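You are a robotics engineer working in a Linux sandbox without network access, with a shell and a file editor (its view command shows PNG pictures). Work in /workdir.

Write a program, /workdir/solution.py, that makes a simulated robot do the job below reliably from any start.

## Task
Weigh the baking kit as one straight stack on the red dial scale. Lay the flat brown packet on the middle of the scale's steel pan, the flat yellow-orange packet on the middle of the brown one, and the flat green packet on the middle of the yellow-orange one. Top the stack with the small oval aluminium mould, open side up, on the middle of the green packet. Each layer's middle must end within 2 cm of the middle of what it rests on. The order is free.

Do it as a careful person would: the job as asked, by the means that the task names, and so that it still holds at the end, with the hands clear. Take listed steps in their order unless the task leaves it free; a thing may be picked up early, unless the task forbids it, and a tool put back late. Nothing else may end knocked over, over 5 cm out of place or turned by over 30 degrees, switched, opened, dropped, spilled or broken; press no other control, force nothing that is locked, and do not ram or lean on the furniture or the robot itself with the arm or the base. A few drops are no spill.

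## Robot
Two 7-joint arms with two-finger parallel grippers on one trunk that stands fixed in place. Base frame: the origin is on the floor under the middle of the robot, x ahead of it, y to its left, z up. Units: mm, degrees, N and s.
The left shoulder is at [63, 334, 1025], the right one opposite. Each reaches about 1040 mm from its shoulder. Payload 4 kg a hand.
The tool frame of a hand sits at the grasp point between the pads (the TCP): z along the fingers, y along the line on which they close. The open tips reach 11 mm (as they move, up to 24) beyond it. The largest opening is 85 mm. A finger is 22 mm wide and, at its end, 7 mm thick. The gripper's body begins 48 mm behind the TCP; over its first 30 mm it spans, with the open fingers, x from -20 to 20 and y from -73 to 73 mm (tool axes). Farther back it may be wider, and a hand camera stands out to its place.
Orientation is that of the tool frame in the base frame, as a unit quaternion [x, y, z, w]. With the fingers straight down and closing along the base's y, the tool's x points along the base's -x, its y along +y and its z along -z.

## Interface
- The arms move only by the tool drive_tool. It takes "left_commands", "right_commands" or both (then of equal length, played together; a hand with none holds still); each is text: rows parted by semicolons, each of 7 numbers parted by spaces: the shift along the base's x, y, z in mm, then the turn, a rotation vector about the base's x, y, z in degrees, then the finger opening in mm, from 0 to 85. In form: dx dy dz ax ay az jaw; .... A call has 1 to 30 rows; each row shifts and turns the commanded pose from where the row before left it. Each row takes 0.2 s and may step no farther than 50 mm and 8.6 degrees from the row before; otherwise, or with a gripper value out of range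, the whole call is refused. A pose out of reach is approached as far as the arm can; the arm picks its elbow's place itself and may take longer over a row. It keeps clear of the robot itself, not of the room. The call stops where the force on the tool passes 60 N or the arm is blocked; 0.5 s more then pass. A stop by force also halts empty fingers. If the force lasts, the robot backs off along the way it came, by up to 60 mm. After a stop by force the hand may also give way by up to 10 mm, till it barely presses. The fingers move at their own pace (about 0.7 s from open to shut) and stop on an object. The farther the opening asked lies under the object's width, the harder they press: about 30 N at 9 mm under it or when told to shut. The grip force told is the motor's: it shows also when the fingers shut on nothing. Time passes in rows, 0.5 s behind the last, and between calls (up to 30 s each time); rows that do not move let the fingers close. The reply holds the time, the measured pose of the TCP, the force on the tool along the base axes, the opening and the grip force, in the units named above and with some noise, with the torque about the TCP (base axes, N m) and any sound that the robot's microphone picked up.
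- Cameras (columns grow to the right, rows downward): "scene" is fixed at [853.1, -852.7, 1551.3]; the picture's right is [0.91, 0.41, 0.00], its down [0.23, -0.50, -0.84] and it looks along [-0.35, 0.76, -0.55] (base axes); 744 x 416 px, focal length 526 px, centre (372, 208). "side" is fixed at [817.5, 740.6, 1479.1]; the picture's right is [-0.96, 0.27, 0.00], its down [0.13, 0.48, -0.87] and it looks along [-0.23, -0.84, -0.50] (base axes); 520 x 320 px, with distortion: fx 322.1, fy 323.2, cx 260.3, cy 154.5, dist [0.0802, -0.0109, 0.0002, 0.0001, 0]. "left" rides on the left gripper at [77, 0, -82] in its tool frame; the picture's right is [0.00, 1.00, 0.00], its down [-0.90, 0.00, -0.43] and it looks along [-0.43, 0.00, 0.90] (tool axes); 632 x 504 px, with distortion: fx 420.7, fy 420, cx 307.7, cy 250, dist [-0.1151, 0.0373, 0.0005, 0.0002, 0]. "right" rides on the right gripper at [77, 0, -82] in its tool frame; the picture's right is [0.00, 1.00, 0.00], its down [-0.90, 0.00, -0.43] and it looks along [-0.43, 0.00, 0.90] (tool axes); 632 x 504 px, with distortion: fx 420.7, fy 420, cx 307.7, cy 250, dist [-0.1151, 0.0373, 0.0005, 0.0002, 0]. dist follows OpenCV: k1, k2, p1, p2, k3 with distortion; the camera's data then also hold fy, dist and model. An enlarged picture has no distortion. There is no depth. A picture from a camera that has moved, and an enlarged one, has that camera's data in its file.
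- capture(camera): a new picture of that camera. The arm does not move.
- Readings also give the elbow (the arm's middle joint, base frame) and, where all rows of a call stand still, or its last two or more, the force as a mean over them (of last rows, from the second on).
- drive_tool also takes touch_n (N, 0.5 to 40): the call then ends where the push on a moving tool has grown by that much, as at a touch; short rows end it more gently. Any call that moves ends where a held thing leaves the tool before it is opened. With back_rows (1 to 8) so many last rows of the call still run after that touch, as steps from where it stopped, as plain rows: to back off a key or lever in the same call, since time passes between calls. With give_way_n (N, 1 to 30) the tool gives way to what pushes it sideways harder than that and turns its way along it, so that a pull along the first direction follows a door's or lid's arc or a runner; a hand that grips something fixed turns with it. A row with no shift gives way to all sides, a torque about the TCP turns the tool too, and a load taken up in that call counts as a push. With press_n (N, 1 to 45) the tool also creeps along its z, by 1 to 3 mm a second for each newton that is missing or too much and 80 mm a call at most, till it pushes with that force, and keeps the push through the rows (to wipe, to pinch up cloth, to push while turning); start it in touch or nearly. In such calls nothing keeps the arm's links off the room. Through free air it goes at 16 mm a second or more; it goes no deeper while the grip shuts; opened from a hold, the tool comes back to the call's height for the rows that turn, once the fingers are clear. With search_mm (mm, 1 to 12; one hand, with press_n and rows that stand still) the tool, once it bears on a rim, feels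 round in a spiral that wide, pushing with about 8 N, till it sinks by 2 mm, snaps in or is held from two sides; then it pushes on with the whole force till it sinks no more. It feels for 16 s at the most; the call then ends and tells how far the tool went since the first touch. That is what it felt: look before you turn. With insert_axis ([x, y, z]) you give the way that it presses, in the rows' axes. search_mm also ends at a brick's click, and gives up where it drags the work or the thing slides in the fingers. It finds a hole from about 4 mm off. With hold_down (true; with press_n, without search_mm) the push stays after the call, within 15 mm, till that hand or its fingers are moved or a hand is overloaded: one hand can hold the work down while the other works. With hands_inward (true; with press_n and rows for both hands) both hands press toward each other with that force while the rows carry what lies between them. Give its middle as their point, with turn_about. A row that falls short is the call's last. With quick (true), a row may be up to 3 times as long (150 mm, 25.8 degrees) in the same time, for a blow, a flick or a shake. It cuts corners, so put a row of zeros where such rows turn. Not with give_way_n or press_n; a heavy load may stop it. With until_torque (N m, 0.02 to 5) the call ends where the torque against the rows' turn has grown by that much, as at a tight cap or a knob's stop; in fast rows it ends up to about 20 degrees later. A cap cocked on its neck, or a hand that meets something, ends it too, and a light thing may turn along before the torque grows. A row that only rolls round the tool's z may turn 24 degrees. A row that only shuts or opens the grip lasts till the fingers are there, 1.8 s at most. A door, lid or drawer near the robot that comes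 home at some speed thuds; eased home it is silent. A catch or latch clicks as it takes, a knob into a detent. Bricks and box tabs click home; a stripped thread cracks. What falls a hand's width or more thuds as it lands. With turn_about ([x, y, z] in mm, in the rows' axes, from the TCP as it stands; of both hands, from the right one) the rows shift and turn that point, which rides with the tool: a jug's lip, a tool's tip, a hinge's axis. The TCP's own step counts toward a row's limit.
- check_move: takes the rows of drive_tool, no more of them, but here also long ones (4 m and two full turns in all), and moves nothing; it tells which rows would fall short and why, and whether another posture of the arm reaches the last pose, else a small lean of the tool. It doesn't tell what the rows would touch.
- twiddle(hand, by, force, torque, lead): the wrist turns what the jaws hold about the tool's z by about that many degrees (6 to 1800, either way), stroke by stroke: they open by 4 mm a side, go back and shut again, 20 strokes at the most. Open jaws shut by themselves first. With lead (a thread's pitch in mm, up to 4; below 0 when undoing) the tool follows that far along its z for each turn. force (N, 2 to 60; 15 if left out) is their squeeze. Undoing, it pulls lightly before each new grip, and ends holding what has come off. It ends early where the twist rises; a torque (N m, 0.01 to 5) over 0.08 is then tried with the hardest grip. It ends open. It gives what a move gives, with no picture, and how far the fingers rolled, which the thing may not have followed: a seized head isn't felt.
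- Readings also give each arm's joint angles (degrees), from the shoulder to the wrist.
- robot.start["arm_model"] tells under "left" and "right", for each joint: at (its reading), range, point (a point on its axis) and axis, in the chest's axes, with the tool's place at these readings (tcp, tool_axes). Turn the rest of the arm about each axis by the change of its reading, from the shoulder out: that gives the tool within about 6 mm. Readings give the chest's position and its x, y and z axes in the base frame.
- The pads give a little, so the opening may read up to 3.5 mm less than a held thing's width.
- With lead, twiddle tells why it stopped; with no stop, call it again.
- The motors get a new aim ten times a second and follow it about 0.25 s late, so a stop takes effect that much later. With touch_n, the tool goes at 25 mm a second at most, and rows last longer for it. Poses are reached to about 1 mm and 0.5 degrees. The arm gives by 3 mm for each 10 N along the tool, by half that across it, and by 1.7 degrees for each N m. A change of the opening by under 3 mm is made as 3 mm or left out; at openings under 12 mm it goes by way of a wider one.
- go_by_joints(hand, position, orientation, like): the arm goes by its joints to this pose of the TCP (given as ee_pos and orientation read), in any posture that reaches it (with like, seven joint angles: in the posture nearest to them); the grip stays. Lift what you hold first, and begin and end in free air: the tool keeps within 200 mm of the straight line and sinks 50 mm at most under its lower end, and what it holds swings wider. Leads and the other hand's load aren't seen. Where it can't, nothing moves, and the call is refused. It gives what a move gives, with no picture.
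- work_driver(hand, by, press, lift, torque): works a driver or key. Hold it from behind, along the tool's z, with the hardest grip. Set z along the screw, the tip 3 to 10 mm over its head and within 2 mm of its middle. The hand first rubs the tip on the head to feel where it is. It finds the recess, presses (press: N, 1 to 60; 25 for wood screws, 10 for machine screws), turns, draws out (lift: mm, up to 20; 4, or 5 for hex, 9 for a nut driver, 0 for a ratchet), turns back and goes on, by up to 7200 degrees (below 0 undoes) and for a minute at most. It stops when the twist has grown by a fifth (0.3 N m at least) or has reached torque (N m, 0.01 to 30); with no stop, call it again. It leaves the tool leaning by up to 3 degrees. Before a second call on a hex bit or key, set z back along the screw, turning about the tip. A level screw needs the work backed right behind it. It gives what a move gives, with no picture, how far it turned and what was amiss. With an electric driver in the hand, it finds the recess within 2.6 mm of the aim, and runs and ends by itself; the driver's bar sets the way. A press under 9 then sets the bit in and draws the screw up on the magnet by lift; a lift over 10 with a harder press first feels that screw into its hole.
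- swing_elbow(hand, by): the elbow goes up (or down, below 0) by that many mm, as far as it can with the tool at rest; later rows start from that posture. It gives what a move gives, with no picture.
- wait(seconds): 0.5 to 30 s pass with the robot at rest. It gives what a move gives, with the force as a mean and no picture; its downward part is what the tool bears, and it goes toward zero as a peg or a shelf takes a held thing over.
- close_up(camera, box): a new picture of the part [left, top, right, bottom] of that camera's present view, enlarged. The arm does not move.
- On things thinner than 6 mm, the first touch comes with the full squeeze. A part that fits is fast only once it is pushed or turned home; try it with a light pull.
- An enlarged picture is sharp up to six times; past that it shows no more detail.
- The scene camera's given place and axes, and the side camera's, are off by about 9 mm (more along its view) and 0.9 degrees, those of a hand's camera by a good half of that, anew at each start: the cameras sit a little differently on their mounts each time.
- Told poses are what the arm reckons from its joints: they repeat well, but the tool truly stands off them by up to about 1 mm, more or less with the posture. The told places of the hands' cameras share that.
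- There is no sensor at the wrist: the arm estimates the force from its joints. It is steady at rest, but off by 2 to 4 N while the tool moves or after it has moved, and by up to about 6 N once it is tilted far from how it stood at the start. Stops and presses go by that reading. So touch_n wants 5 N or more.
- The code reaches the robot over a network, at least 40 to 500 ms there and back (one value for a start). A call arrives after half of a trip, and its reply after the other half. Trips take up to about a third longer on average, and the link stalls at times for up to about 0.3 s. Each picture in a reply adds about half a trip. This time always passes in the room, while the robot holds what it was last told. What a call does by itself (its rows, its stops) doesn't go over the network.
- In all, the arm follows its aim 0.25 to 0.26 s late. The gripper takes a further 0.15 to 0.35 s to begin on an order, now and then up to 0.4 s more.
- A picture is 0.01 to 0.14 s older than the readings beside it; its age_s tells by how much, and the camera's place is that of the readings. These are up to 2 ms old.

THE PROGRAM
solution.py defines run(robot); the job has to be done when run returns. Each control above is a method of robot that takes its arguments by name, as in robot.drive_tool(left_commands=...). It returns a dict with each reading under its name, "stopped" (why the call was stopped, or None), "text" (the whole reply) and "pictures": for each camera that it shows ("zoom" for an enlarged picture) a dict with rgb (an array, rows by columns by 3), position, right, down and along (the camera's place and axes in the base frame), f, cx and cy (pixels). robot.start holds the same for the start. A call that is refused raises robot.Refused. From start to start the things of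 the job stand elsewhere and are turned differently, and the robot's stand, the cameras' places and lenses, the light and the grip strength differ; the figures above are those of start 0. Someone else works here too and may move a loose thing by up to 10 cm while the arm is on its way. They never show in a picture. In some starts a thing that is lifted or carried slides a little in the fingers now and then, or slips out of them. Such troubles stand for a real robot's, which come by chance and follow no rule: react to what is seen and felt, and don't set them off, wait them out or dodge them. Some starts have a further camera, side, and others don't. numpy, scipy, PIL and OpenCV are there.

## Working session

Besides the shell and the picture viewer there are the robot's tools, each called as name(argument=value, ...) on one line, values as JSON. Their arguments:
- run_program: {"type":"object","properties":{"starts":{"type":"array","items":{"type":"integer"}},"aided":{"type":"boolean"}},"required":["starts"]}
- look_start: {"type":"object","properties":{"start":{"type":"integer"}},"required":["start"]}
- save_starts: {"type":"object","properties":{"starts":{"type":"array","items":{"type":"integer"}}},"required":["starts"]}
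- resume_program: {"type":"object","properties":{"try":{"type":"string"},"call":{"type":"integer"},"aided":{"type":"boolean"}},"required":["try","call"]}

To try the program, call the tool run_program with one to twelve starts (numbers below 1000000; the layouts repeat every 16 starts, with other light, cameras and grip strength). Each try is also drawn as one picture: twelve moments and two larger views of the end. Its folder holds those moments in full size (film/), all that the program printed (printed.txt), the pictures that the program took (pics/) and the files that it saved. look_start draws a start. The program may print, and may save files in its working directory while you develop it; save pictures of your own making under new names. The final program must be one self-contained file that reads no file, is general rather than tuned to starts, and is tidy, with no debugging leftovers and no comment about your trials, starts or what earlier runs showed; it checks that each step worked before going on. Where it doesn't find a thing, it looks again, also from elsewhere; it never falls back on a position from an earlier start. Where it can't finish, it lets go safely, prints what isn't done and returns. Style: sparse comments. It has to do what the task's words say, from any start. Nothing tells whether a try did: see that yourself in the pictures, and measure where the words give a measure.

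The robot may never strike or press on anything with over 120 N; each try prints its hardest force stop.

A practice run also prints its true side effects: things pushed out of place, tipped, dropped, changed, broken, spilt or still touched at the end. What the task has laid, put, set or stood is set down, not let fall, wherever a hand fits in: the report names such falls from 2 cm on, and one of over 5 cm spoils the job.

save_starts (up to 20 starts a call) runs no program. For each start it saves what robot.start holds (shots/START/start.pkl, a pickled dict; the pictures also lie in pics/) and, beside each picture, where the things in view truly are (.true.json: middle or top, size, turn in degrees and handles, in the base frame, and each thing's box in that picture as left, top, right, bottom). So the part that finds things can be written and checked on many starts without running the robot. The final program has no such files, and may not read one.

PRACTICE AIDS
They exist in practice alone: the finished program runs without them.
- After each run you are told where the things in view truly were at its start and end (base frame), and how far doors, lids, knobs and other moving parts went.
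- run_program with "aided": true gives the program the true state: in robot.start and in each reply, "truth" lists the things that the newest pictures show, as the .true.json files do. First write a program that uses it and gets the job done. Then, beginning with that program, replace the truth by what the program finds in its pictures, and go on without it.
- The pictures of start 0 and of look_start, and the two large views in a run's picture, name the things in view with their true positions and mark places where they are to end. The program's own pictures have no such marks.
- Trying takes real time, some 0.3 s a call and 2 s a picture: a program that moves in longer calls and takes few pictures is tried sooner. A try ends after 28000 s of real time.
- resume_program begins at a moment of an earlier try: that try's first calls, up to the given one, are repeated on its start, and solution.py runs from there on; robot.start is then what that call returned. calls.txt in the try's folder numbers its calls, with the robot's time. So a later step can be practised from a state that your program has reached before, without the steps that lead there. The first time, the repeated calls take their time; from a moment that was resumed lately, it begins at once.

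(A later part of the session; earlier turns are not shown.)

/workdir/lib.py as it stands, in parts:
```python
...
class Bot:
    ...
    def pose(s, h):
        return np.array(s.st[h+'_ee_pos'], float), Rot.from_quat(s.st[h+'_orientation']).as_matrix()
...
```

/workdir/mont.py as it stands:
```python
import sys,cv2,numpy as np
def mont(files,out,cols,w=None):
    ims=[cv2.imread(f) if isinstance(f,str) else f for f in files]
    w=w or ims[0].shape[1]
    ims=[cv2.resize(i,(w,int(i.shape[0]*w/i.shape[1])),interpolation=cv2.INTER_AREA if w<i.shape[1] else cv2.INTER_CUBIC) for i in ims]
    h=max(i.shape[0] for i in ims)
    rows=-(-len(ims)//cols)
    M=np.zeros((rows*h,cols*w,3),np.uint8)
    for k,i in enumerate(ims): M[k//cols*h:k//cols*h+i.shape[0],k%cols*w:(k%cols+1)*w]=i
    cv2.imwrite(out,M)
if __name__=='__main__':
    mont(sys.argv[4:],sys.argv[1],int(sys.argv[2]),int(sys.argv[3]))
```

View /workdir/v/a.png

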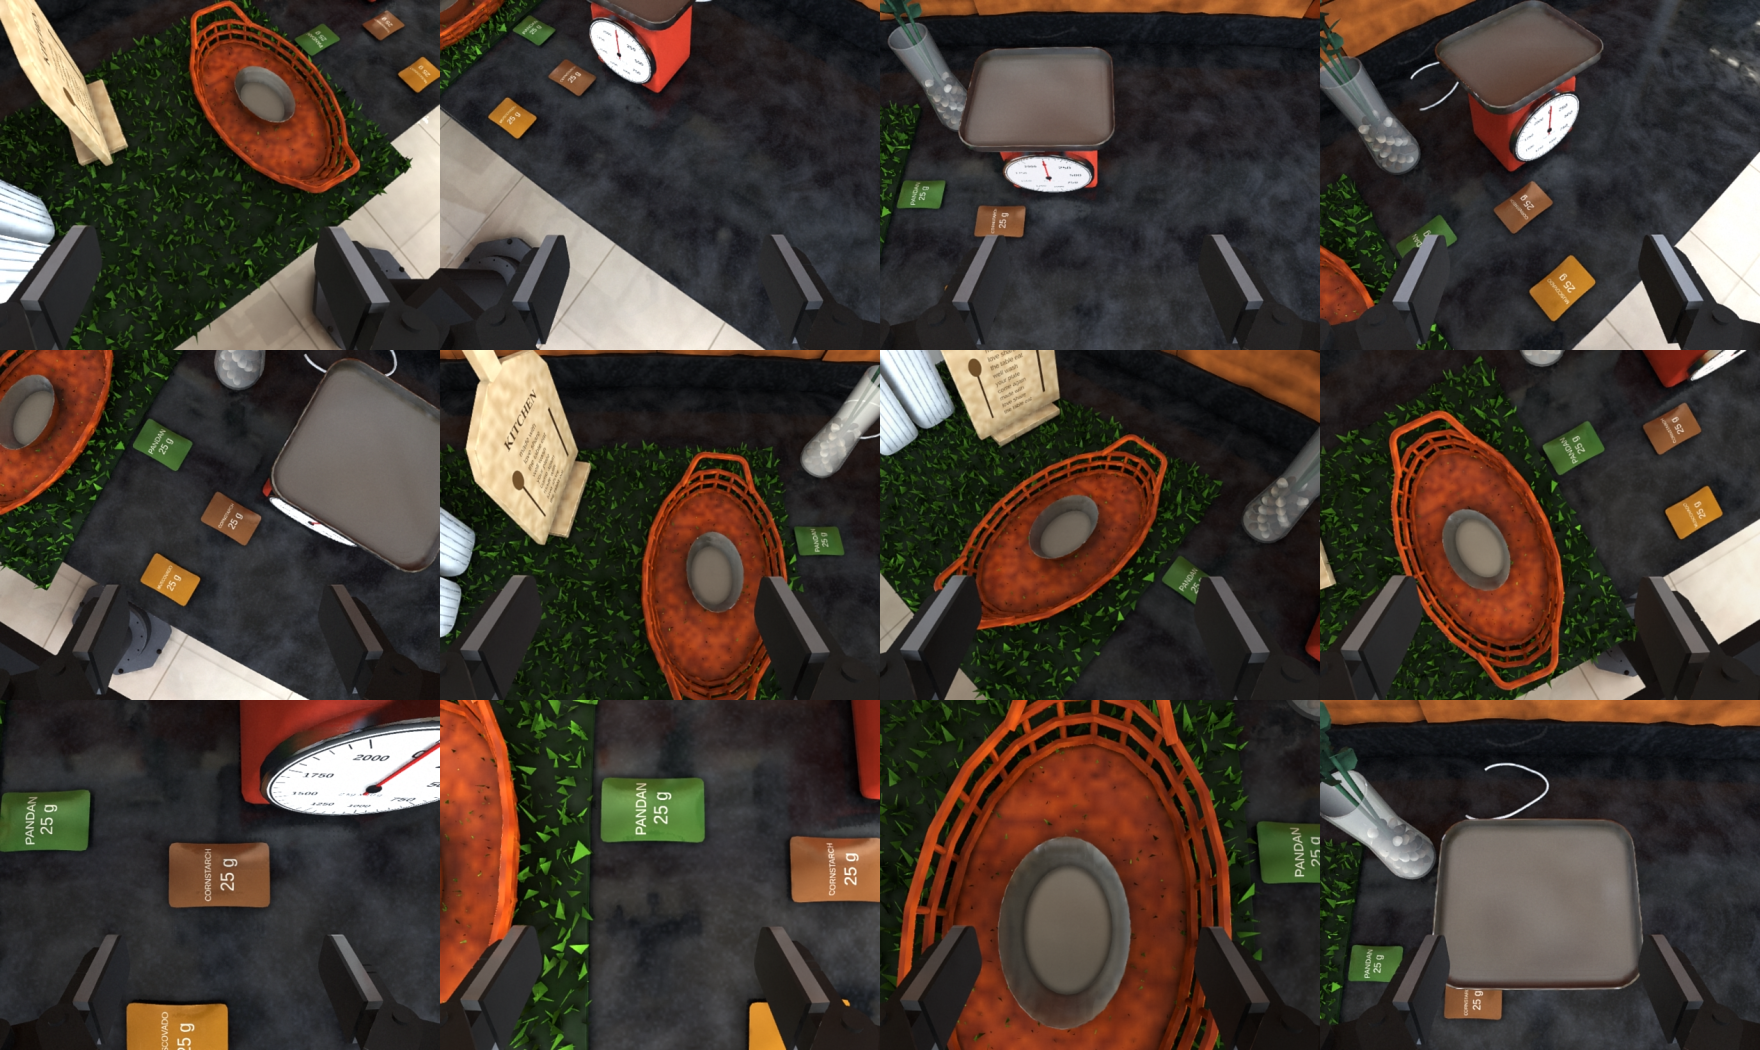

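```bash
cd /workdir; mkdir -p src; cat > src/a_head.py <<'E'
"""Stack three packets and the oval mould on the pan of the dial scale."""
import heapq
import itertools
import math
from dataclasses import dataclass, replace

import cv2
import numpy as np
from scipy.optimize import least_squares
from scipy.spatial.transform import Rotation

HANDS = ('right', 'left')
SIDE = {'right': -1, 'left': 1}
PACKETS = ('brown packet', 'yellow packet', 'green packet')
MOULD = 'mould'
LAYERS = PACKETS + (MOULD,)

# Sizes of the things, in mm and degrees.
PACKET_WIDTH, PACKET_HEIGHT = 55.0, 12.4
MOULD_RIM, MOULD_BASE, MOULD_HEIGHT = (66.0, 45.5), (54.0, 36.5), 37.0
PAN_HALF, PAN_FLOOR, PAN_RIM = (85.0, 100.0), 200.0, 215.0
BASKET_HALF, BASKET_RIM, BASKET_FLOOR = (184.0, 112.0), 70.0, 18.0

# The arm: shoulder to elbow, elbow to wrist, wrist to TCP.
UPPER_ARM, FOREARM, TOOL = 420.8, 314.3, 309.5
READY_JOINTS = [0, 20, 0, 90, 0, 50, 0]


class Trouble(Exception):
    """A step did not work; the job looks again and tries anew."""


# ---------------------------------------------------------------- geometry

def wrap(angle, period=360.0):
    return (angle + period / 2) % period - period / 2


def direction(angle):
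    return np.array([math.cos(math.radians(angle)), math.sin(math.radians(angle)), 0.0])


def spin(axis, angle):
    return Rotation.from_euler(axis, angle, degrees=True).as_matrix()


def axes_of(pose):
    """Tool axes of poses [x, y, z, heading, tilt, roll].

    The fingers lean by tilt from straight down toward heading, with the camera on top,
    and the whole is rolled about the heading.
    """
    h, t, r = np.moveaxis(np.radians(np.asarray(pose, float)[..., 3:]), -1, 0)
    zero = np.zeros_like(h)
    ahead = np.stack([np.cos(h), np.sin(h), zero], -1)
    level = np.stack([-np.sin(h), np.cos(h), zero], -1)
    up = np.array([0, 0, 1.0]) * np.cos(r)[..., None] - level * np.sin(r)[..., None]
    x = ahead * np.cos(t)[..., None] + up * np.sin(t)[..., None]
    z = ahead * np.sin(t)[..., None] - up * np.cos(t)[..., None]
    return np.stack([x, np.cross(z, x), z], -1)


def shifted(pose, shift):
    return np.r_[pose[:3] + np.asarray(shift, float), pose[3:]]


def tip_reach(opening):
    """How far the fingertips lie beyond the TCP; they advance as the jaws close."""
    return 11 + 57.15 * (np.sqrt(1 - (opening / 114.3 - 0.092) ** 2) - 0.758)


def tip_depth(opening, tilt):
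    """How far the lowest corner of a tilted fingertip lies below the TCP."""
    return tip_reach(opening) * math.cos(math.radians(tilt)) + 11 * math.sin(math.radians(tilt))


def rounded_box(a, b, radius, count):
    t = np.radians(np.linspace(0, 90, 12))
    arc = np.c_[a - radius + radius * np.cos(t), b - radius + radius * np.sin(t)]
    loop = np.vstack([arc, arc[::-1] * (-1, 1), -arc, arc[::-1] * (1, -1), arc[:1]])
    run = np.r_[0, np.cumsum(np.linalg.norm(np.diff(loop, axis=0), axis=1))]
    at = np.linspace(0, run[-1], count, endpoint=False)
    return np.c_[np.interp(at, run, loop[:, 0]), np.interp(at, run, loop[:, 1])]


def ellipse(a, b, count):
    t = np.linspace(0, 2 * np.pi, count, endpoint=False)
    return np.c_[a * np.cos(t), b * np.sin(t)]


def lifted(points, height):
    return np.c_[points, np.full(len(points), height)]


@dataclass
class Thing:
    """Where a thing is: the middle of its underside, and its axes."""
    name: str
    pos: np.ndarray
    axes: np.ndarray
    score: float = 1.0

    @property
    def yaw(self):
        return math.degrees(math.atan2(self.axes[1, 0], self.axes[0, 0]))

    @property
    def lean(self):
        return math.degrees(math.acos(np.clip(self.axes[2, 2], -1, 1)))

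    def world(self, points):
        return np.asarray(points, float) @ self.axes.T + self.pos

    def away(self, other):
        return float(np.linalg.norm(self.pos[:2] - other.pos[:2]))


def flat(name, pos, yaw, score=1.0):
    return Thing(name, np.array(pos, float), spin('z', yaw), score)
E
cat > src/b_cam.py <<'E'


# ---------------------------------------------------------------- cameras

class View:
    """A picture with its camera; hidden marks what the hand itself covers."""

    def __init__(self, picture, camera, opening=85.0):
        self.camera = camera
        self.rgb = np.ascontiguousarray(picture['rgb'], dtype=np.uint8)
        u, _, vt = np.linalg.svd(np.column_stack([picture[k] for k in ('right', 'down', 'along')]))
        self.told = np.array(picture['position'], float), u @ vt
        self.pos, self.axes = self.told
        self.focal = np.array([picture['f'], picture.get('fy') or picture['f']], float)
        self.centre = np.array([picture['cx'], picture['cy']], float)
        self.dist = np.zeros(5) if picture.get('dist') is None else np.array(picture['dist'], float)
        self.hidden = np.zeros(self.rgb.shape[:2], np.uint8)
        if camera in HANDS:
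            self.hide_fingers(opening)
        self.tone = tone(self.rgb)

    def remount(self, error):
        """Correct the told place by a shift and a turn in the camera's own axes."""
        pos, axes = self.told
        self.pos, self.axes = pos + axes @ error[:3], axes @ Rotation.from_rotvec(error[3:], degrees=True).as_matrix()
        return self

    def pixels(self, local):
        x, y = np.moveaxis(local[..., :2] / np.maximum(local[..., 2:], 1e-3), -1, 0)
        k1, k2, p1, p2, k3 = self.dist
        r2 = x * x + y * y
        gain = 1 + np.minimum(r2, 1.5) * (k1 + np.minimum(r2, 1.5) * (k2 + np.minimum(r2, 1.5) * k3))
        bent = np.stack([x * gain + 2 * p1 * x * y + p2 * (r2 + 2 * x * x),
                         y * gain + p1 * (r2 + 2 * y * y) + 2 * p2 * x * y], -1)
        return np.clip(bent * self.focal + self.centre, -5000, 5000)

    def project(self, points):
        return self.pixels((np.asarray(points, float) - self.pos) @ self.axes)

    def local_rays(self, pixels):
        matrix = np.array([[self.focal[0], 0, self.centre[0]], [0, self.focal[1], self.centre[1]], [0, 0, 1]])
        xy = cv2.undistortPoints(np.asarray(pixels, float).reshape(-1, 1, 2), matrix, self.dist)
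        rays = lifted(xy.reshape(-1, 2), 1.0)
        return rays / np.linalg.norm(rays, axis=1, keepdims=True)

    def shows(self, pixels, border=4):
        height, width = self.hidden.shape
        u, v = np.moveaxis(np.round(pixels).astype(int), -1, 0)
        inside = (u >= border) & (u < width - border) & (v >= border) & (v < height - border)
        return inside & (self.hidden[np.clip(v, 0, height - 1), np.clip(u, 0, width - 1)] == 0)

    def hide(self, pixels, margin=10):
        hull = cv2.convexHull(np.round(pixels).astype(np.int32))
        cv2.fillConvexPoly(self.hidden, hull, 1)
        cv2.polylines(self.hidden, [hull], True, 1, 2 * margin)

    def hide_fingers(self, opening):
        mount = np.array([[0, 1, 0], [-0.902, 0, -0.432], [-0.432, 0, 0.902]])
        tip, half = tip_reach(opening), opening / 2
        parts = [((-12, 12), (half - 2, half + 12), (tip - 38, tip + 1)),
                 ((-17, 17), (half - 1, half + 32), (tip - 62, tip - 36))]
        for side, (xs, ys, zs) in itertools.product((-1, 1), parts):
            corners = np.array(list(itertools.product(xs, ys, zs))) * (1, side, 1)
            self.hide(self.pixels((corners - (77, 0, -82)) @ mount.T), 16)


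def tone(rgb):
    """Brightness and two colour channels on a log scale, so that exposure does not matter."""
    log = np.log(cv2.GaussianBlur(rgb.astype(np.float32), (0, 0), 0.8) + 20)
    red, green, blue = np.moveaxis(log, -1, 0)
    return np.dstack([(red + green + blue) / 3, red - green, 0.7 * (green - blue)])


def sample(image, pixels):
    where = np.asarray(pixels, np.float32)
    return cv2.remap(image, where[..., 0], where[..., 1], cv2.INTER_LINEAR, borderMode=cv2.BORDER_REPLICATE)


def crossing(origin_a, ray_a, origin_b, ray_b):
    """Where pairs of rays come closest, and the angle by which they miss."""
    normal = np.cross(ray_a, ray_b)
    size = np.maximum((normal ** 2).sum(1), 1e-9)
    gap = origin_b - origin_a
    reach_a = (np.cross(gap, ray_b) * normal).sum(1) / size
    reach_b = (np.cross(gap, ray_a) * normal).sum(1) / size
    miss = (gap * normal).sum(1) / np.sqrt(size) / np.maximum(np.hypot(reach_a, reach_b), 1)
    return origin_a + ray_a * reach_a[:, None], miss, np.minimum(reach_a, reach_b)


def calibrate(views):
    """Find a hand camera's mounting error from features that its views share, and their places."""
    sift, matcher = cv2.SIFT_create(2500, contrastThreshold=0.03), cv2.BFMatcher()
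    features = []
    for view in views:
        grey = cv2.createCLAHE(2.0, (4, 4)).apply(cv2.cvtColor(view.rgb, cv2.COLOR_RGB2GRAY))
        features.append(sift.detectAndCompute(grey, 1 - view.hidden))
    index, rays = [], []
    for i, j in itertools.combinations(range(len(views)), 2):
        (keys_i, desc_i), (keys_j, desc_j) = features[i], features[j]
        if min(len(keys_i), len(keys_j)) < 2:
            continue
        good = [a for a, b in matcher.knnMatch(desc_i, desc_j, k=2) if a.distance < 0.78 * b.distance]
        good = sorted(good, key=lambda m: m.distance)[:200]
        if good:
            index += [(i, j)] * len(good)
            rays.append(np.stack([views[i].local_rays([keys_i[m.queryIdx].pt for m in good]),
                                  views[j].local_rays([keys_j[m.trainIdx].pt for m in good])], 1))
    if len(index) < 30:
        return np.zeros(6), np.zeros((0, 3))
    index, rays = np.array(index), np.vstack(rays)
    told_pos, told_axes = (np.array([v.told[k] for v in views]) for k in (0, 1))
    spread = np.vstack([[3.5] * 3 + [0.35] * 3] + [[0.4] * 3 + [0.05] * 3] * len(views))

    def meet(x):
        errors = x.reshape(-1, 6) * spread
        errors = errors[0] + errors[1:]
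        pos = told_pos + np.einsum('vij,vj->vi', told_axes, errors[:, :3])
        axes = told_axes @ Rotation.from_rotvec(errors[:, 3:], degrees=True).as_matrix()
        world = np.einsum('nkij,nkj->nki', axes[index], rays)
        return crossing(pos[index[:, 0]], world[:, 0], pos[index[:, 1]], world[:, 1])

    x = np.zeros(spread.size)
    for gate, scale in ((0.035, 0.01), (0.012, 0.003), (0.004, 0.0012), (0.003, 0.001)):
        _, miss, reach = meet(x)
        keep = (abs(miss) < gate) & (reach > 120) & (reach < 1800)
        weight = keep / np.sqrt(1 + (miss / scale) ** 2) / 0.0015
        x = least_squares(lambda x: np.r_[meet(x)[1] * weight, x], x, max_nfev=8).x
    return x[:6] * spread[0], meet(x)[0][keep]


def counter_height(points):
    """The lowest level at working height on which many features lie."""
    heights = points[(points[:, 0] > 350) & (points[:, 2] > 500), 2]
    if len(heights) < 20:
        return None
    levels = np.arange(heights.min(), heights.max() + 1)
    count = np.array([(abs(heights - z) < 4).sum() for z in levels])
    first = levels[np.argmax(count > 0.4 * count.max())]
    return float(np.median(heights[abs(heights - first - 3) < 7]))
E
cat > data.py <<'E'
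import glob,json,cv2,re,os,numpy as np
def pic(png):
    d=json.load(open(png[:-4]+'.json')); d['rgb']=cv2.imread(png)[...,::-1].copy(); return d
def true(s):
    return {x['name'].split()[0]:x for x in json.load(open(f'/workdir/shots/{s%16}/pics/000_scene.true.json'))['things']}
E
cat > t_cal.py <<'E'
import time
exec(open('src/a_head.py').read()+open('src/b_cam.py').read())
from data import *
import pickle
cal={}
for s in (1,3,4,6,8,10,12,15):
    allp=[]
    for h in HANDS:
        fs=sorted(glob.glob(f'runs/007_start{s}/pics/*_{h}.png'))[:5]
        V=[View(pic(f),h) for f in fs]
        t=time.time(); e,P=calibrate(V); cal[s,h]=e; allp.append(P)
        print(s,h,e.round(2),len(P),counter_height(P),round(time.time()-t,1))
    P=np.vstack(allp); print('   both',counter_height(P),np.histogram(P[:,2],np.arange(870,912,3))[0])
pickle.dump(cal,open('cal.pkl','wb'))
v=View(pic(fs[2]),'left'); im=v.rgb.copy(); im[v.hidden>0]//=2; im[v.hidden>0,0]+=80
v=View(pic(sorted(glob.glob('runs/005_start0/pics/*_right.png'))[2]),'right',55); im2=v.rgb.copy(); im2[v.hidden>0]//=2; im2[v.hidden>0,0]+=80
cv2.imwrite('v/a.png',np.hstack([im,im2])[::2,::2,::-1])
E
python3 t_cal.py
```

```text
1 right [ 4.2  -3.18 -0.42 -0.29  0.36  0.15] 124 880.462232660316 0.5
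1 left [-1.85  3.1   0.62 -0.56 -0.09  0.1 ] 186 891.1838095709666 0.7
   both 880.7285531956338 [ 0  1 15 32 13 14 38 54 19 19 11  6  7]
3 right [ 1.21  0.93 -6.56 -0.73 -0.13  0.05] 156 877.7219422760138 0.5
3 left [ 5.4   2.83  3.43 -0.04 -0.17  0.17] 195 891.9368287493767 0.8
   both 877.8596375277723 [ 2  9 43 22  9 16 51 50 20 12 11  6  7]
4 right [ 0.45 -4.82 -2.04 -0.05 -0.06 -0.15] 198 879.009494275961 0.5
4 left [ 1.84  2.65 -5.43 -0.1   0.06  0.59] 180 887.9870852296647 0.8
   both 879.6523773672178 [ 0  8 44 39 27 35 65 22 17  9  8  9  4]
6 right [-3.2  -3.76 -6.57 -0.4  -0.21  0.05] 234 879.1488068436115 0.6
6 left [ 2.27  0.61  3.2  -0.26 -0.12 -0.13] 205 892.7012015964324 0.8
   both 879.1999252759631 [ 2  7 58 80 13 20 34 48 26 40 16  9  7]
8 right [-1.45 -5.05  1.1   0.27 -0.33 -0.24] 98 882.3788156107717 0.4
8 left [ 1.43  2.68 -4.08 -0.24 -0.2  -0.31] 179 889.349533857782 0.7
   both 885.232379685496 [ 1  0  2 21 24 28 32 36 15 15  8  7  4]
10 right [-1.66  5.25  7.89 -0.53 -0.26  0.33] 522 881.192335260215 0.5
10 left [ 2.7   0.23 -0.25 -0.21 -0.08 -0.36] 213 888.981003975888 0.8
   both 881.2281882220508 [  1   5   7 442  56  28  56  20  18  13   4   4   7]
12 right [ 3.14  0.81 -2.54  0.14 -0.13  0.19] 123 880.3605440188799 0.5
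12 left [ 1.15 -1.59 -2.73 -0.3   0.22  0.08] 186 888.1125816231827 0.7
   both 880.7469500753828 [ 0  3 12 40 16 31 34 36 22 13  8  8  7]
15 right [0.82 1.32 1.44 0.26 0.39 0.06] 164 881.0534131145015 0.6
15 left [ 1.48  1.02 -1.64  0.04 -0.01  0.01] 233 890.7380391215411 0.7
   both 882.2611667531346 [ 0  1 11 49 31 38 48 66 17 25 10  3  5]
```

View /workdir/v/a.png

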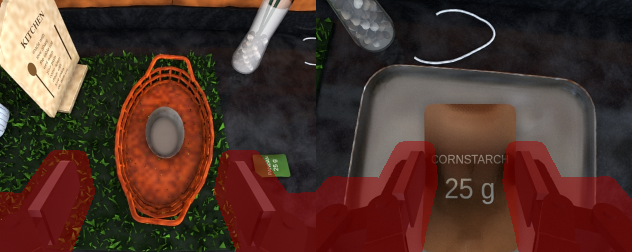

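```bash
cd /workdir; cat > src/c_see.py <<'E'


# ---------------------------------------------------------------- finding things

@dataclass(frozen=True)
class Shape:
    """Closed outlines of a thing in its own axes, and how much each tone channel counts."""
    loops: tuple
    channels: tuple
    grain: float


PACKET_SHAPE = Shape((lifted(rounded_box(28.3, 44.3, 5, 64)[:, ::-1], 6.0),), (0.5, 1.5, 1.5), 2.2)
SHAPES = {
    **{name: PACKET_SHAPE for name in PACKETS},
    MOULD: Shape((lifted(ellipse(*MOULD_RIM, 72), MOULD_HEIGHT),), (1.5, 1.0, 1.0), 2.5),
    'scale': Shape((lifted(rounded_box(*PAN_HALF, 28, 120), PAN_RIM),), (1.5, 0.7, 0.7), 4.0),
    'basket': Shape((lifted(ellipse(*BASKET_HALF, 120), BASKET_RIM),), (0.0, 1.5, 0.5), 8.0),
}


def normals_of(loop):
    along = np.roll(loop, -1, 0) - np.roll(loop, 1, 0)
    return np.c_[along[:, 1], -along[:, 0]] / np.maximum(np.linalg.norm(along[:, :2], axis=1), 1e-9)[:, None]


def search(name, view, level, box, count=3):
    """The best places for a thing's outline in one view, if it stands flat at this level."""
    shape = SHAPES[name]
    loop, grain = shape.loops[0], shape.grain
    radius = int(np.linalg.norm(loop[:, :2], axis=1).max() / grain) + 2
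    xs, ys = (np.arange(lo - radius * grain, hi + radius * grain, grain / 2) for lo, hi in box)
    grid = np.stack(np.broadcast_arrays(xs[None], ys[:, None], level + loop[0, 2]), -1)
    pixels = view.project(grid)
    seen = view.shows(pixels[::2, ::2]).astype(np.float32)
    if seen.sum() < radius ** 2:
        return []
    rows, columns = (np.flatnonzero(seen.any(axis)) for axis in (1, 0))
    crop = tuple(slice(max(k[0] - radius // 2, 0), k[-1] + radius // 2) for k in (rows, columns))
    top = cv2.pyrDown(sample(view.tone, pixels))[crop] * np.float32(shape.channels)
    seen, grid = seen[crop], grid[::2, ::2][crop]
    gx, gy = (cv2.Sobel(top, cv2.CV_32F, *order) / 8 for order in ((1, 0), (0, 1)))
    xx, yy, xy = (cv2.GaussianBlur((a * b).sum(2), (0, 0), 0.7) for a, b in ((gx, gx), (gy, gy), (gx, gy)))
    fields = [f * seen / (xx + yy + 0.04 ** 2) for f in (xx - yy, 2 * xy)] + [seen]
    best, best_yaw = np.zeros_like(seen), np.zeros_like(seen)
    for yaw in np.arange(-90, 90, 7.5):
        turned = loop @ spin('z', yaw).T
        nx, ny = normals_of(turned).T
        u, v = (np.round(turned[:, :2] / grain).astype(int) + radius).T
        sums = []
        for field, weight in zip(fields, (nx * nx - ny * ny, 2 * nx * ny, 1.0)):
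            kernel = np.zeros((2 * radius + 1,) * 2, np.float32)
            np.add.at(kernel, (v, u), weight / len(loop))
            sums.append(cv2.filter2D(field, -1, kernel, borderType=cv2.BORDER_CONSTANT))
        score = (sums[0] + sums[1]) / np.maximum(0.7 * sums[2] + 0.3, 0.75)
        best_yaw[score > best] = yaw
        best = np.maximum(best, score)
    found = []
    for _ in range(count):
        v, u = np.unravel_index(best.argmax(), best.shape)
        if best[v, u] < 0.35:
            break
        found.append(flat(name, (*grid[v, u, :2], level), float(best_yaw[v, u]), float(best[v, u])))
        cv2.circle(best, (int(u), int(v)), radius // 3, 0, -1)
    return found


def edges_near(thing, view, reach):
    """For points of the outline: where the picture has an edge within reach (mm) across it."""
    shape = SHAPES[thing.name]
    points = np.vstack(shape.loops)
    pixels = [view.project(thing.world(loop)) for loop in shape.loops]
    normals, pixels = np.vstack([normals_of(p) for p in pixels]), np.vstack(pixels)
    per_mm = view.focal[0] / np.linalg.norm(thing.world(points[0] * (0, 0, 1)) - view.pos)
    span = max(reach * per_mm, 2.5)
    steps = np.arange(-math.ceil(span) - 1, math.ceil(span) + 1.1, 0.5)
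    along = normals[:, ::-1] * (1, -1)
    lines = pixels[:, None] + steps[None, :, None] * normals[:, None]
    profile = sum(sample(view.tone, lines + k * along[:, None]) for k in (-1.5, 0, 1.5)) / 3 * shape.channels
    strength = np.linalg.norm(profile[:, 2:] - profile[:, :-2], axis=2)
    steps = steps[1:-1]
    peak = np.zeros_like(strength, bool)
    peak[:, 1:-1] = (strength[:, 1:-1] >= strength[:, 2:]) & (strength[:, 1:-1] > strength[:, :-2])
    pick = (peak * np.sqrt(strength) * np.exp(-0.5 * (steps / span) ** 2)).argmax(1)
    shown = view.shows(pixels)
    good = shown & (pick > 0) & (strength[np.arange(len(pick)), pick] > 0.035)
    close = good & (abs(steps[pick]) <= max(1.1, 1.2 * per_mm))
    return points[good], (pixels + steps[pick, None] * normals)[good], normals[good], close.sum(), shown.mean()


def support(thing, view):
    """The share of the outline that a view confirms, and the share that it shows."""
    *_, close, shown = edges_near(thing, view, 3)
    return close / max(shown, 0.3) / sum(map(len, SHAPES[thing.name].loops)), shown


def fit(thing, views, rise=1.0, lean=0.0, reach=6.0):
    """Settle a thing's outline on the edges; rise and lean say how unsure its height and level are."""
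    spread = np.array([30, 30, rise, lean, lean, 20.0])

    def moved(x):
        x = x * spread
        return replace(thing, pos=thing.pos + x[:3], axes=Rotation.from_rotvec(x[3:], degrees=True).as_matrix() @ thing.axes)

    x = np.zeros(6)
    for span in (reach, reach, 0.6 * reach, 3, 2):
        edges = [(view, *edges_near(moved(x), view, span)[:3]) for view in views]

        def misses(x):
            now = moved(x)
            return np.concatenate([((view.project(now.world(points)) - pixels) * normals).sum(1)
                                   for view, points, pixels, normals in edges])

        for _ in range(3):
            miss = misses(x)
            if len(miss) < 12:
                return replace(thing, score=0.0)
            weight = 0.4 / np.sqrt(1 + (miss / max(1.0, 1.5 * np.median(abs(miss)))) ** 2)
            slope = np.column_stack([(misses(x + step) - miss) / 0.01 for step in 0.01 * np.eye(6)]) * weight[:, None]
            x = x - np.linalg.solve(slope.T @ slope + np.eye(6), slope.T @ (miss * weight) + x)
    result = moved(x)
    result.score = max(share * min(1, 0.4 + shown) for share, shown in (support(result, v) for v in views))
    return result


def colour_inside(thing, view):
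    """Hue (degrees), saturation and brightness within a thing's outline, and how even the colour is."""
    loop = SHAPES[thing.name].loops[0]
    pixels = view.project(thing.world(np.vstack([loop * (k, k, 1) for k in (0.65, 0.75, 0.85)])))
    pixels = pixels[view.shows(pixels)]
    if len(pixels) < 20:
        return 0.0, 0.0, 0.0, 0.0
    rgb = np.median(sample(view.rgb, pixels[None])[0], 0)
    tint = sample(view.tone, pixels[None])[0][:, 1:]
    even = np.mean(np.linalg.norm(tint - np.median(tint, 0), axis=1) < 0.16)
    hue, saturation, value = cv2.cvtColor(np.float32(rgb / 255)[None, None], cv2.COLOR_RGB2HSV)[0, 0]
    return float(hue), float(saturation), float(value), float(even)
E
cat > t_see.py <<'E'
import time,pickle
exec(''.join(open(f'src/{n}.py').read() for n in ('a_head','b_cam','c_see')))
from data import *
cal=pickle.load(open('cal.pkl','rb'))
N={'brown packet':'cornstarch','yellow packet':'muscovado','green packet':'pandan','mould':'llanera','scale':'dial','basket':'llanera'}
def tthing(n,T):
    t=T[N[n]]; c=t.get('centre',t.get('top'))
    z={'mould':898}.get(n,880)
    return flat(n,(c[0],c[1],z),{'mould':0,'scale':0,'basket':-6}.get(n,90))
if __name__=='__main__':
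  import collections
  E=collections.defaultdict(list); C=collections.defaultdict(list)
  for s in (1,3,4,6,8,10,12,15):
    T=true(s)
    for f in sorted(glob.glob(f'runs/007_start{s}/pics/*.png')):
        h=f[:-4].split('_')[-1]
        if h not in HANDS: continue
        v=View(pic(f),h).remount(cal[s,h])
        for n in N:
            t=tthing(n,T)
            sh,shown=support(t,v)
            if shown<.8: continue
            r=fit(t,[v],rise=.3); r2=fit(t,[v],rise=30)
            d=np.linalg.norm(v.pos-t.pos-(0,0,SHAPES[n].loops[0][0,2]))
            E[n if n not in PACKETS else 'packet',d<330].append([*(r.pos-t.pos)[:2],wrap(r.yaw-t.yaw,180),r.score,(r2.pos-t.pos)[2]])
            if r.score>.6: C[n].append(colour_inside(r,v))
  np.set_printoptions(precision=2,suppress=True,linewidth=150)
  for k,e in E.items():
    e=np.array(e); print(k,len(e),'med',np.median(e,0),'p10',np.percentile(e,10,0),'p90',np.percentile(e,90,0))
  for k,e in C.items():
    e=np.array(e); print(k,len(e),'min',e.min(0),'med',np.median(e,0),'max',e.max(0))
E
time python3 t_see.py
```

```text
('packet', np.False_) 128 med [-0.14 -0.01 -0.04  0.3  24.33] p10 [-1.96 -1.57 -0.32  0.09 18.09] p90 [ 1.75  2.1   0.23  0.57 31.12]
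('mould', np.False_) 29 med [-0.64 -0.14 -0.14  0.99  6.71] p10 [-2.32 -1.39 -0.74  0.88  4.  ] p90 [0.77 1.17 0.36 1.   8.92]
('basket', np.False_) 29 med [-0.86 -1.41 -0.13  0.63  0.99] p10 [-3.37 -6.6  -1.74  0.56 -5.51] p90 [2.05 2.41 2.26 0.71 4.52]
('scale', np.False_) 14 med [ 0.46  0.01 -0.08  0.81 -1.81] p10 [-1.85 -0.83 -0.19  0.59 -4.05] p90 [2.91 1.6  0.28 0.96 3.86]
('packet', np.True_) 17 med [ 0.44 -0.05 -0.01  0.36  8.72] p10 [-1.59 -0.89 -0.16  0.21  5.83] p90 [ 1.32  0.57  0.08  0.74 12.03]
('mould', np.True_) 8 med [ 0.06  0.13 -0.05  1.    0.26] p10 [-0.66 -0.77 -0.74  0.87 -1.41] p90 [0.73 0.92 0.15 1.   2.82]
mould 37 min [22.33  0.1   0.28  0.9 ] med [35.62  0.18  0.34  1.  ] max [73.33  0.29  0.42  1.  ]
scale 12 min [10.    0.16  0.31  0.91] med [20.    0.26  0.41  1.  ] max [30.    0.34  0.5   1.  ]
basket 21 min [13.93  0.8   0.36  0.73] med [15.46  0.83  0.44  0.81] max [16.69  0.86  0.55  0.94]
green packet 7 min [89.25  0.53  0.29  0.81] med [97.36  0.55  0.4   0.91] max [100.36   0.57   0.56   0.94]
brown packet 7 min [18.8   0.58  0.38  0.65] med [24.39  0.61  0.5   0.96] max [28.44  0.69  0.53  1.  ]
real	0m5.672s
user	0m5.667s
sys	0m0.099s
```

```bash
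cd /workdir; python3 - <<'E'
s=open('src/b_cam.py').read()
s=s.replace("""        self.tone = tone(self.rgb)
""","""        self.soft = cv2.GaussianBlur(self.rgb.astype(np.float32), (0, 0), 0.8) + 20
        self.tone = opponent(np.log(self.soft))
""")
a=s.index('def tone(rgb)'); b=s.index('def sample(')
s=s[:a]+'''def opponent(rgb):
    """Brightness and two colour channels."""
    red, green, blue = np.moveaxis(rgb, -1, 0)
    return np.stack([(red + green + blue) / 3, red - green, 0.7 * (green - blue)], -1)


'''+s[b:]
open('src/b_cam.py','w').write(s)
s=open('src/c_see.py').read()
s=s.replace("""    profile = sum(sample(view.tone, lines + k * along[:, None]) for k in (-1.5, 0, 1.5)) / 3 * shape.channels
""","""    profile = sum(sample(view.soft, lines + k * along[:, None]) for k in (-1.5, 0, 1.5))
    profile = opponent(profile / profile.mean((1, 2), keepdims=True)) * shape.channels
""")
open('src/c_see.py','w').write(s)
E
cat > t_size.py <<'E'
from t_see import *
import collections
D=collections.defaultdict(list)
for s in (1,3,4,6,8,10,12,15):
    T=true(s)
    for f in sorted(glob.glob(f'runs/007_start{s}/pics/*.png')):
        h=f[:-4].split('_')[-1]
        if h not in HANDS: continue
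        v=View(pic(f),h).remount(cal[s,h])
        for n in N:
            t=tthing(n,T); sh,shown=support(t,v)
            if shown<.9: continue
            r=fit(t,[v],rise=.3); L=SHAPES[n].loops[0]
            pts,pix,nr,*_=edges_near(r,v,4)
            rays=v.local_rays(pix)@v.axes.T; z=r.pos[2]+L[0,2]
            P=(v.pos+rays*((z-v.pos[2])/rays[:,2])[:,None]-r.pos)@r.axes
            idx=[np.argmin(np.linalg.norm(L-p,axis=1)) for p in pts]
            nn=normals_of(L); nn*=np.sign((nn*L[:,:2]).sum(1))[:,None]
            o=np.full(len(L),np.nan); o[idx]=((P-pts)[:,:2]*nn[idx]).sum(1)
            d=np.linalg.norm(v.pos-t.pos-(0,0,L[0,2]))
            D[n if n not in PACKETS else 'packet',bool(d<330)].append(o)
np.set_printoptions(precision=1,suppress=True,linewidth=170)
for k,o in D.items():
    o=np.nanmedian(o,0); n=len(o); print(k,o[:n//2:(1 if n<70 else 3)]); print('      ',o[n//2::(1 if n<70 else 3)])
print(SHAPES['brown packet'].loops[0][:32,:2].T)
E
python3 t_size.py; python3 t_see.py
```

```text
('packet', False) [ 0.8  0.6  0.8  1.1  1.1  1.1  1.1  1.2  1.2  1.2  1.2  1.1  0.9  0.7  0.8  1.2  0.9  0.7  0.6  0.  -0.  -0.  -0.  -0.  -0.  -0.  -0.   0.   0.6  0.7  0.8  1.2]
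       [ 0.9  0.7  0.8  1.1  1.2  1.2  1.2  1.2  1.2  1.1  1.2  1.2  1.1  0.6  0.6  1.1  0.8  0.6  0.6  0.   0.   0.  -0.  -0.  -0.   0.   0.   0.   0.6  0.6  0.8  1.2]
('mould', False) [ 0.7  0.6 -0.   0.7  0.7  0.6  0.6  0.6  0.5  0.5  0.   0.6]
       [0.6 0.7 0.6 0.  0.  0.  0.6 0.6 0.6 0.3 0.3 0.7]
('basket', False) [ 0.9 -0.9  0.4 -0.   0.8 -1.4 -0.  -1.2 -0.  -0.9 -0.  -0.6  1.1 -0.  -0.  -0.   1.4  0.5  0.3 -0.2]
       [-0.5 -0.   0.5 -0.   1.9  0.6  0.6 -0.6  0.  -1.1 -0.6 -0.6 -0.  -0.7  0.7 -0.3  1.7  2.7  1.6 -0. ]
('scale', False) [-0.8 -2.4 -1.9  0.  -0.9 -1.  -0.5  0.  -0.4 -0.4 -0.4 -0.  -0.5  0.   0.   0.   0.   0.   0.   0. ]
       [-1.  -0.9 -1.2 -0.4 -0.4 -0.4 -0.5 -0.5 -0.5 -0.8 -1.6 -2.1 -0.  -0.7 -0.7 -0.7 -0.7 -0.  -0.7 -0.8]
('packet', True) [ 0.9  0.9  0.6  0.9  0.7  0.9  0.9  0.9  0.9  0.7  0.9  0.7  0.6  0.9  0.9  1.   0.7  0.6  0.3  0.3 -0.  -0.  -0.  -0.  -0.   0.   0.   0.3  0.3  0.3  0.7  0.9]
       [ 0.9  0.9  0.9  1.2  1.2  1.2  0.9  0.9  0.9  0.9  0.9  0.9  0.9  0.9  0.9  0.9  0.6  0.6  0.3  0.3  0.  -0.  -0.  -0.  -0.   0.   0.   0.   0.   0.6  0.6  0.9]
('mould', True) [-0.3 -0.3 -0.5 -0.3 -0.3 -0.  -0.   nan -0.  -0.5 -0.2 -0.2]
       [-0.2 -0.2 -0.  -0.2 -0.2 -0.   0.2  0.2 -0.3 -0.3 -0.3 -0.3]
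[[ 39.3  43.2  44.3  44.3  44.3  44.3  44.3  44.3  44.3  44.3  44.3  44.3  44.3  43.5  40.   35.6  31.1  26.7  22.3  17.9  13.5   9.1   4.7   0.3  -4.1  -8.5 -12.9
  -17.3 -21.7 -26.1 -30.5 -34.9]
 [ 28.3  26.5  22.3  17.9  13.5   9.1   4.7   0.3  -4.1  -8.5 -12.9 -17.3 -21.7 -25.9 -28.3 -28.3 -28.3 -28.3 -28.3 -28.3 -28.3 -28.3 -28.3 -28.3 -28.3 -28.3 -28.3
  -28.3 -28.3 -28.3 -28.3 -28.3]]
('packet', np.False_) 128 med [ 0.18 -0.08 -0.01  1.    8.67] p10 [-1.4  -1.56 -0.22  0.84  5.2 ] p90 [ 2.16  2.14  0.17  1.   12.38]
('mould', np.False_) 29 med [-0.6  -0.07 -0.21  1.    3.36] p10 [-2.43 -1.39 -0.53  0.98  0.48] p90 [1.2  1.3  0.49 1.   5.95]
('basket', np.False_) 29 med [-2.6  -2.81  0.29  0.69 -2.25] p10 [-6.08 -5.95 -1.23  0.49 -7.75] p90 [0.37 3.88 1.5  0.75 2.17]
('scale', np.False_) 14 med [ 0.39  0.02 -0.06  0.79 -2.48] p10 [-1.97 -0.95 -0.17  0.51 -4.82] p90 [2.88 1.69 0.17 0.96 3.04]
('packet', np.True_) 17 med [ 0.51 -0.01 -0.01  0.89  4.78] p10 [-1.54 -0.75 -0.12  0.46  1.91] p90 [1.55 0.47 0.08 1.   7.87]
('mould', np.True_) 8 med [ 0.12  0.25 -0.1   1.   -0.34] p10 [-0.59 -0.66 -0.51  0.88 -2.17] p90 [0.91 1.07 0.25 1.   2.26]
yellow packet 45 min [30.44  0.77  0.54  0.78] med [33.39  0.81  0.7   0.93] max [36.54  0.83  0.86  0.96]
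green packet 55 min [86.73  0.52  0.24  0.47] med [96.92  0.56  0.39  0.91] max [102.22   0.62   0.57   0.94]
brown packet 39 min [18.28  0.58  0.38  0.64] med [23.41  0.65  0.5   0.96] max [26.62  0.72  0.65  1.  ]
mould 37 min [21.29  0.09  0.28  0.9 ] med [35.29  0.18  0.34  1.  ] max [68.57  0.29  0.42  1.  ]
basket 24 min [13.93  0.8   0.34  0.74] med [15.68  0.82  0.45  0.83] max [17.26  0.87  0.58  0.98]
scale 11 min [10.    0.16  0.33  0.92] med [20.    0.27  0.41  1.  ] max [30.    0.34  0.5   1.  ]/workdir/t_size.py:24: RuntimeWarning: All-NaN slice encountered
  o=np.nanmedian(o,0); n=len(o); print(k,o[:n//2:(1 if n<70 else 3)]); print('      ',o[n//2::(1 if n<70 else 3)])
```

```bash
cd /workdir; python3 - <<'E'
s=open('src/c_see.py').read()
s=s.replace("""PACKET_SHAPE = Shape((lifted(rounded_box(28.3, 44.3, 5, 64)[:, ::-1], 6.0),), (0.5, 1.5, 1.5), 2.2)
""","""def packet_outline():
    loop = rounded_box(45.2, 29.2, 5, 64)
    loop[:, 1] *= 0.97 + 0.03 * (loop[:, 0] / 45) ** 2
    return lifted(loop, PACKET_HEIGHT / 2)


PACKET_SHAPE = Shape((packet_outline(),), (0.5, 1.5, 1.5), 2.2)
""").replace("rounded_box(*PAN_HALF, 28, 120)","rounded_box(*PAN_HALF, 30, 120)")
open('src/c_see.py','w').write(s)
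s=open('src/a_head.py').read()
s=s.replace("(66.0, 45.5)","(66.2, 45.7)").replace("(85.0, 100.0)","(84.4, 99.6)")
open('src/a_head.py','w').write(s)
E
python3 t_see.py | head -6
cat > t_col.py <<'E'
from t_see import *
import collections
C=collections.defaultdict(list)
for d in glob.glob('shots/*'):
    s=int(d.split('/')[1]); T=true(s)
    for h in ('left','right','scene','side'):
        v=View(pic(f'{d}/pics/000_{h}.png'),h)
        for n in LAYERS:
            t=tthing(n,T)
            if support(t,v)[1]<.8: continue
            r=fit(t,[v],rise=3,reach=14)
            if r.score>.75: C[n].append(colour_inside(r,v))
np.set_printoptions(precision=2,suppress=True,linewidth=150)
for k,e in C.items():
    e=np.array(e); e=np.c_[e,e[:,0]+40*e[:,1]]; print(k,len(e),'min',e.min(0),'p5',np.percentile(e,5,0),'p95',np.percentile(e,95,0),'max',e.max(0))
im=np.full((500,800,3),255,np.uint8)
for k,c in (('brown packet',(0,0,200)),('yellow packet',(0,180,0))):
    for h,s,v,_ in C[k]: cv2.circle(im,(int((h-10)*20),int((1-s)*700)),int(1+v*5),c,1)
for h in range(10,50,5): cv2.putText(im,str(h),((h-10)*20,490),0,.5,(0,0,0))
for s in (.4,.5,.6,.7,.8,.9): cv2.putText(im,str(s),(0,int((1-s)*700)),0,.5,(0,0,0))
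cv2.imwrite('v/a.png',im)
E
python3 t_col.py
```

```text
('packet', np.False_) 128 med [ 0.16 -0.03  0.03  1.    0.84] p10 [-1.44 -1.61 -0.19  1.   -2.6 ] p90 [2.08 2.68 0.23 1.   4.67]
('mould', np.False_) 29 med [-0.67 -0.17 -0.08  1.    1.67] p10 [-2.33 -1.34 -0.56  0.99 -1.28] p90 [1.14 1.26 0.18 1.   4.33]
('basket', np.False_) 29 med [-2.6  -2.81  0.29  0.69 -2.25] p10 [-6.08 -5.95 -1.23  0.49 -7.75] p90 [0.37 3.88 1.5  0.75 2.17]
('scale', np.False_) 14 med [-0.15  0.08 -0.    0.93 -0.72] p10 [-2.78 -0.88 -0.2   0.6  -3.33] p90 [2.82 1.65 0.48 0.98 4.92]
('packet', np.True_) 17 med [ 0.48  0.05 -0.01  1.    0.17] p10 [-1.54 -0.78 -0.09  1.   -2.83] p90 [1.57 0.55 0.08 1.   3.23]
('mould', np.True_) 8 med [ 0.02  0.47 -0.11  1.   -1.07] p10 [-0.58 -0.63 -0.61  0.8  -2.94] p90 [0.86 1.13 0.22 1.   1.57]
green packet 84 min [70.5   0.41  0.2   0.6  94.38] p5 [78.69  0.46  0.24  0.8  98.27] p95 [104.82   0.61   0.42   1.   125.4 ] max [107.14   0.66   0.62   1.   127.69]
yellow packet 89 min [26.58  0.62  0.43  0.59 55.09] p5 [30.53  0.7   0.47  0.73 59.57] p95 [34.78  0.83  0.76  1.   65.97] max [36.53  0.84  0.98  1.   67.41]
brown packet 68 min [16.03  0.41  0.31  0.73 40.82] p5 [20.    0.51  0.34  0.82 44.86] p95 [27.26  0.69  0.51  1.   50.71] max [28.45  0.74  0.7   1.   52.22]
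mould 63 min [16.98  0.07  0.22  0.58 24.9 ] p5 [19.05  0.11  0.24  0.81 32.62] p95 [45.9   0.42  0.39  1.   50.17] max [54.    0.79  0.5   1.   58.49]
```

View /workdir/v/a.png

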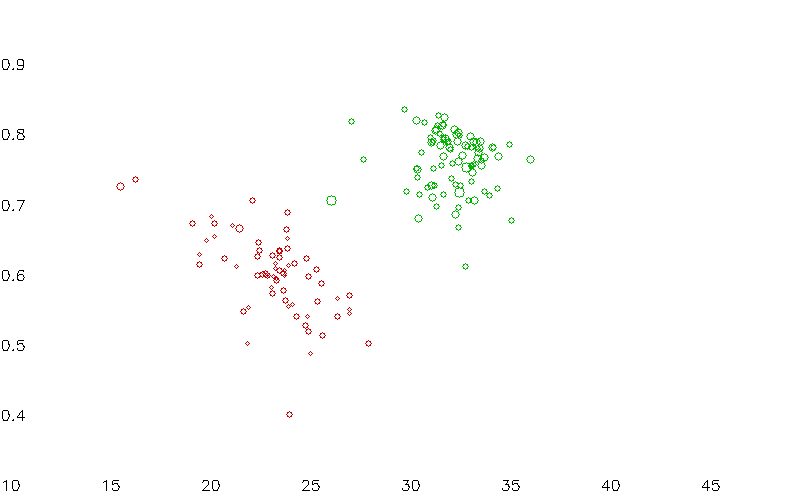

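```bash
cd /workdir; cat >> src/c_see.py <<'E'


def yellowness(thing, view):
    hue, saturation, _, _ = colour_inside(thing, view)
    return hue + 40 * saturation


def kind_by_colour(thing, view, divide):
    """What the outline is, judged by the colour inside; divide parts brown from yellow."""
    hue, saturation, value, even = colour_inside(thing, view)
    if thing.name == 'basket':
        return thing.name if saturation > 0.55 and hue < 30 else None
    if thing.name not in PACKETS:
        return thing.name if saturation < 0.5 and 0.12 < value < 0.9 and even > 0.6 else None
    if saturation < 0.3 or value < 0.14 or even < 0.45:
        return None
    if 60 < hue < 160:
        return PACKETS[2]
    return PACKETS[hue + 40 * saturation > divide] if 12 < hue < 55 else None


def sightings(name, views, level, box, rise):
    """Distinct things of this shape, best first, each with the views that confirm it."""
    needed = {'basket': 0.4, 'scale': 0.5}.get(name, 0.62)
    found = []
    for view in views:
        for guess in search(name, view, level, box, 6 if name in PACKETS else 2):
            if any(guess.away(other) < 12 and view in seen for other, seen in found):
                continue
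            thing = fit(guess, [view], rise, reach=2 * SHAPES[name].grain + 2)
            kind = kind_by_colour(thing, view, 0)
            if thing.score < needed or kind is None:
                continue
            tries = [(fit(thing, [other], 1, reach=8), other) for other in views]
            seen = [v for t, v in tries if t.score > needed and t.away(thing) < 14 and kind_by_colour(t, v, 0) == kind]
            if seen:
                found.append((fit(thing, seen, rise), seen))
    found.sort(key=lambda pair: -pair[0].score * (1 + math.log(len(pair[1]))))
    return [pair for i, pair in enumerate(found) if all(pair[0].away(other) > 12 for other, _ in found[:i])]


class Ground:
    """Where the counter is bare, from how dark and colourless it looks."""
    STEP, ORIGIN, SIZE = 8.0, np.array([250.0, -900.0]), (110, 226)

    def __init__(self, views, level, packets):
        cells = np.stack(np.indices(self.SIZE), -1) * self.STEP + self.ORIGIN
        shown, dark = np.zeros(self.SIZE), np.zeros(self.SIZE)
        for view in views:
            pixels = view.project(np.dstack([cells, np.full(self.SIZE, level)]))
            light, redness, greenness = np.moveaxis(sample(cv2.GaussianBlur(view.tone, (0, 0), 3), pixels), -1, 0)
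            seen = view.shows(pixels)
            shown += seen
            dark += seen & (light < math.log(135)) & (redness < 0.3) & (greenness - redness < 0.2)
        for packet in packets:
            local = (cells - packet.pos[:2]) @ packet.axes[:2, :2]
            under = (abs(local) < (56, 40)).all(-1)
            dark[under] = shown[under] = 1
        bare = cv2.medianBlur(np.uint8((dark > 0.65 * shown) & (dark > 0)), 3)
        self.room = cv2.distanceTransform(np.pad(bare, 1), cv2.DIST_L2, 5)[1:-1, 1:-1] * self.STEP
        self.passable = cv2.medianBlur(np.uint8(dark > 0), 3) > 0
        self.spots = cells[::4, ::4][self.room[::4, ::4] > 70]

    def at(self, grid, points):
        index = np.round((np.asarray(points)[..., :2] - self.ORIGIN) / self.STEP).astype(int)
        index = np.clip(index, 0, np.array(self.SIZE) - 1)
        return grid[index[..., 0], index[..., 1]]
E
cat > t_find.py <<'E'
from t_see import *
from mont import mont
ims=[]
for s in (1,3,4,6,8,10,12,15):
    T=true(s); V=[]
    for h in HANDS:
        V+=[View(pic(f),h).remount(cal[s,h]) for f in sorted(glob.glob(f'runs/007_start{s}/pics/*_{h}.png'))[:5]]
    t0=time.time(); o=[]; P=[]
    for n in ('brown packet','mould','scale','basket'):
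        for t,seen in sightings(n,V,886+(12 if n=='mould' else 0),((400,1000),(-750,750)),12):
            k=kind_by_colour(t,seen[0],54.5); tt=tthing(k,T)
            if n in PACKETS: P.append(t)
            o.append('%s %s y%.0f s%.2f n%d'%(k[:3],np.round(t.pos-tt.pos).astype(int),wrap(t.yaw-tt.yaw,180),t.score,len(seen)))
    print(s,round(time.time()-t0,1),' | '.join(o))
    g=Ground(V,880,P); im=np.dstack([g.passable*120,np.minimum(g.room*2,255),(g.room>70)*255]).astype(np.uint8)[::-1,::-1].copy(); im[109-27]=255; ims.append(im)
mont(ims,'v/a.png',3,452)
E
python3 t_find.py
```

```text
Traceback (most recent call last):
  File "/workdir/t_find.py", line 11, in <module>
    k=kind_by_colour(t,seen[0],54.5); tt=tthing(k,T)
                                         ~~~~~~^^^^^
  File "/workdir/t_see.py", line 7, in tthing
    t=T[N[n]]; c=t.get('centre',t.get('top'))
        ~^^^
KeyError: None
```

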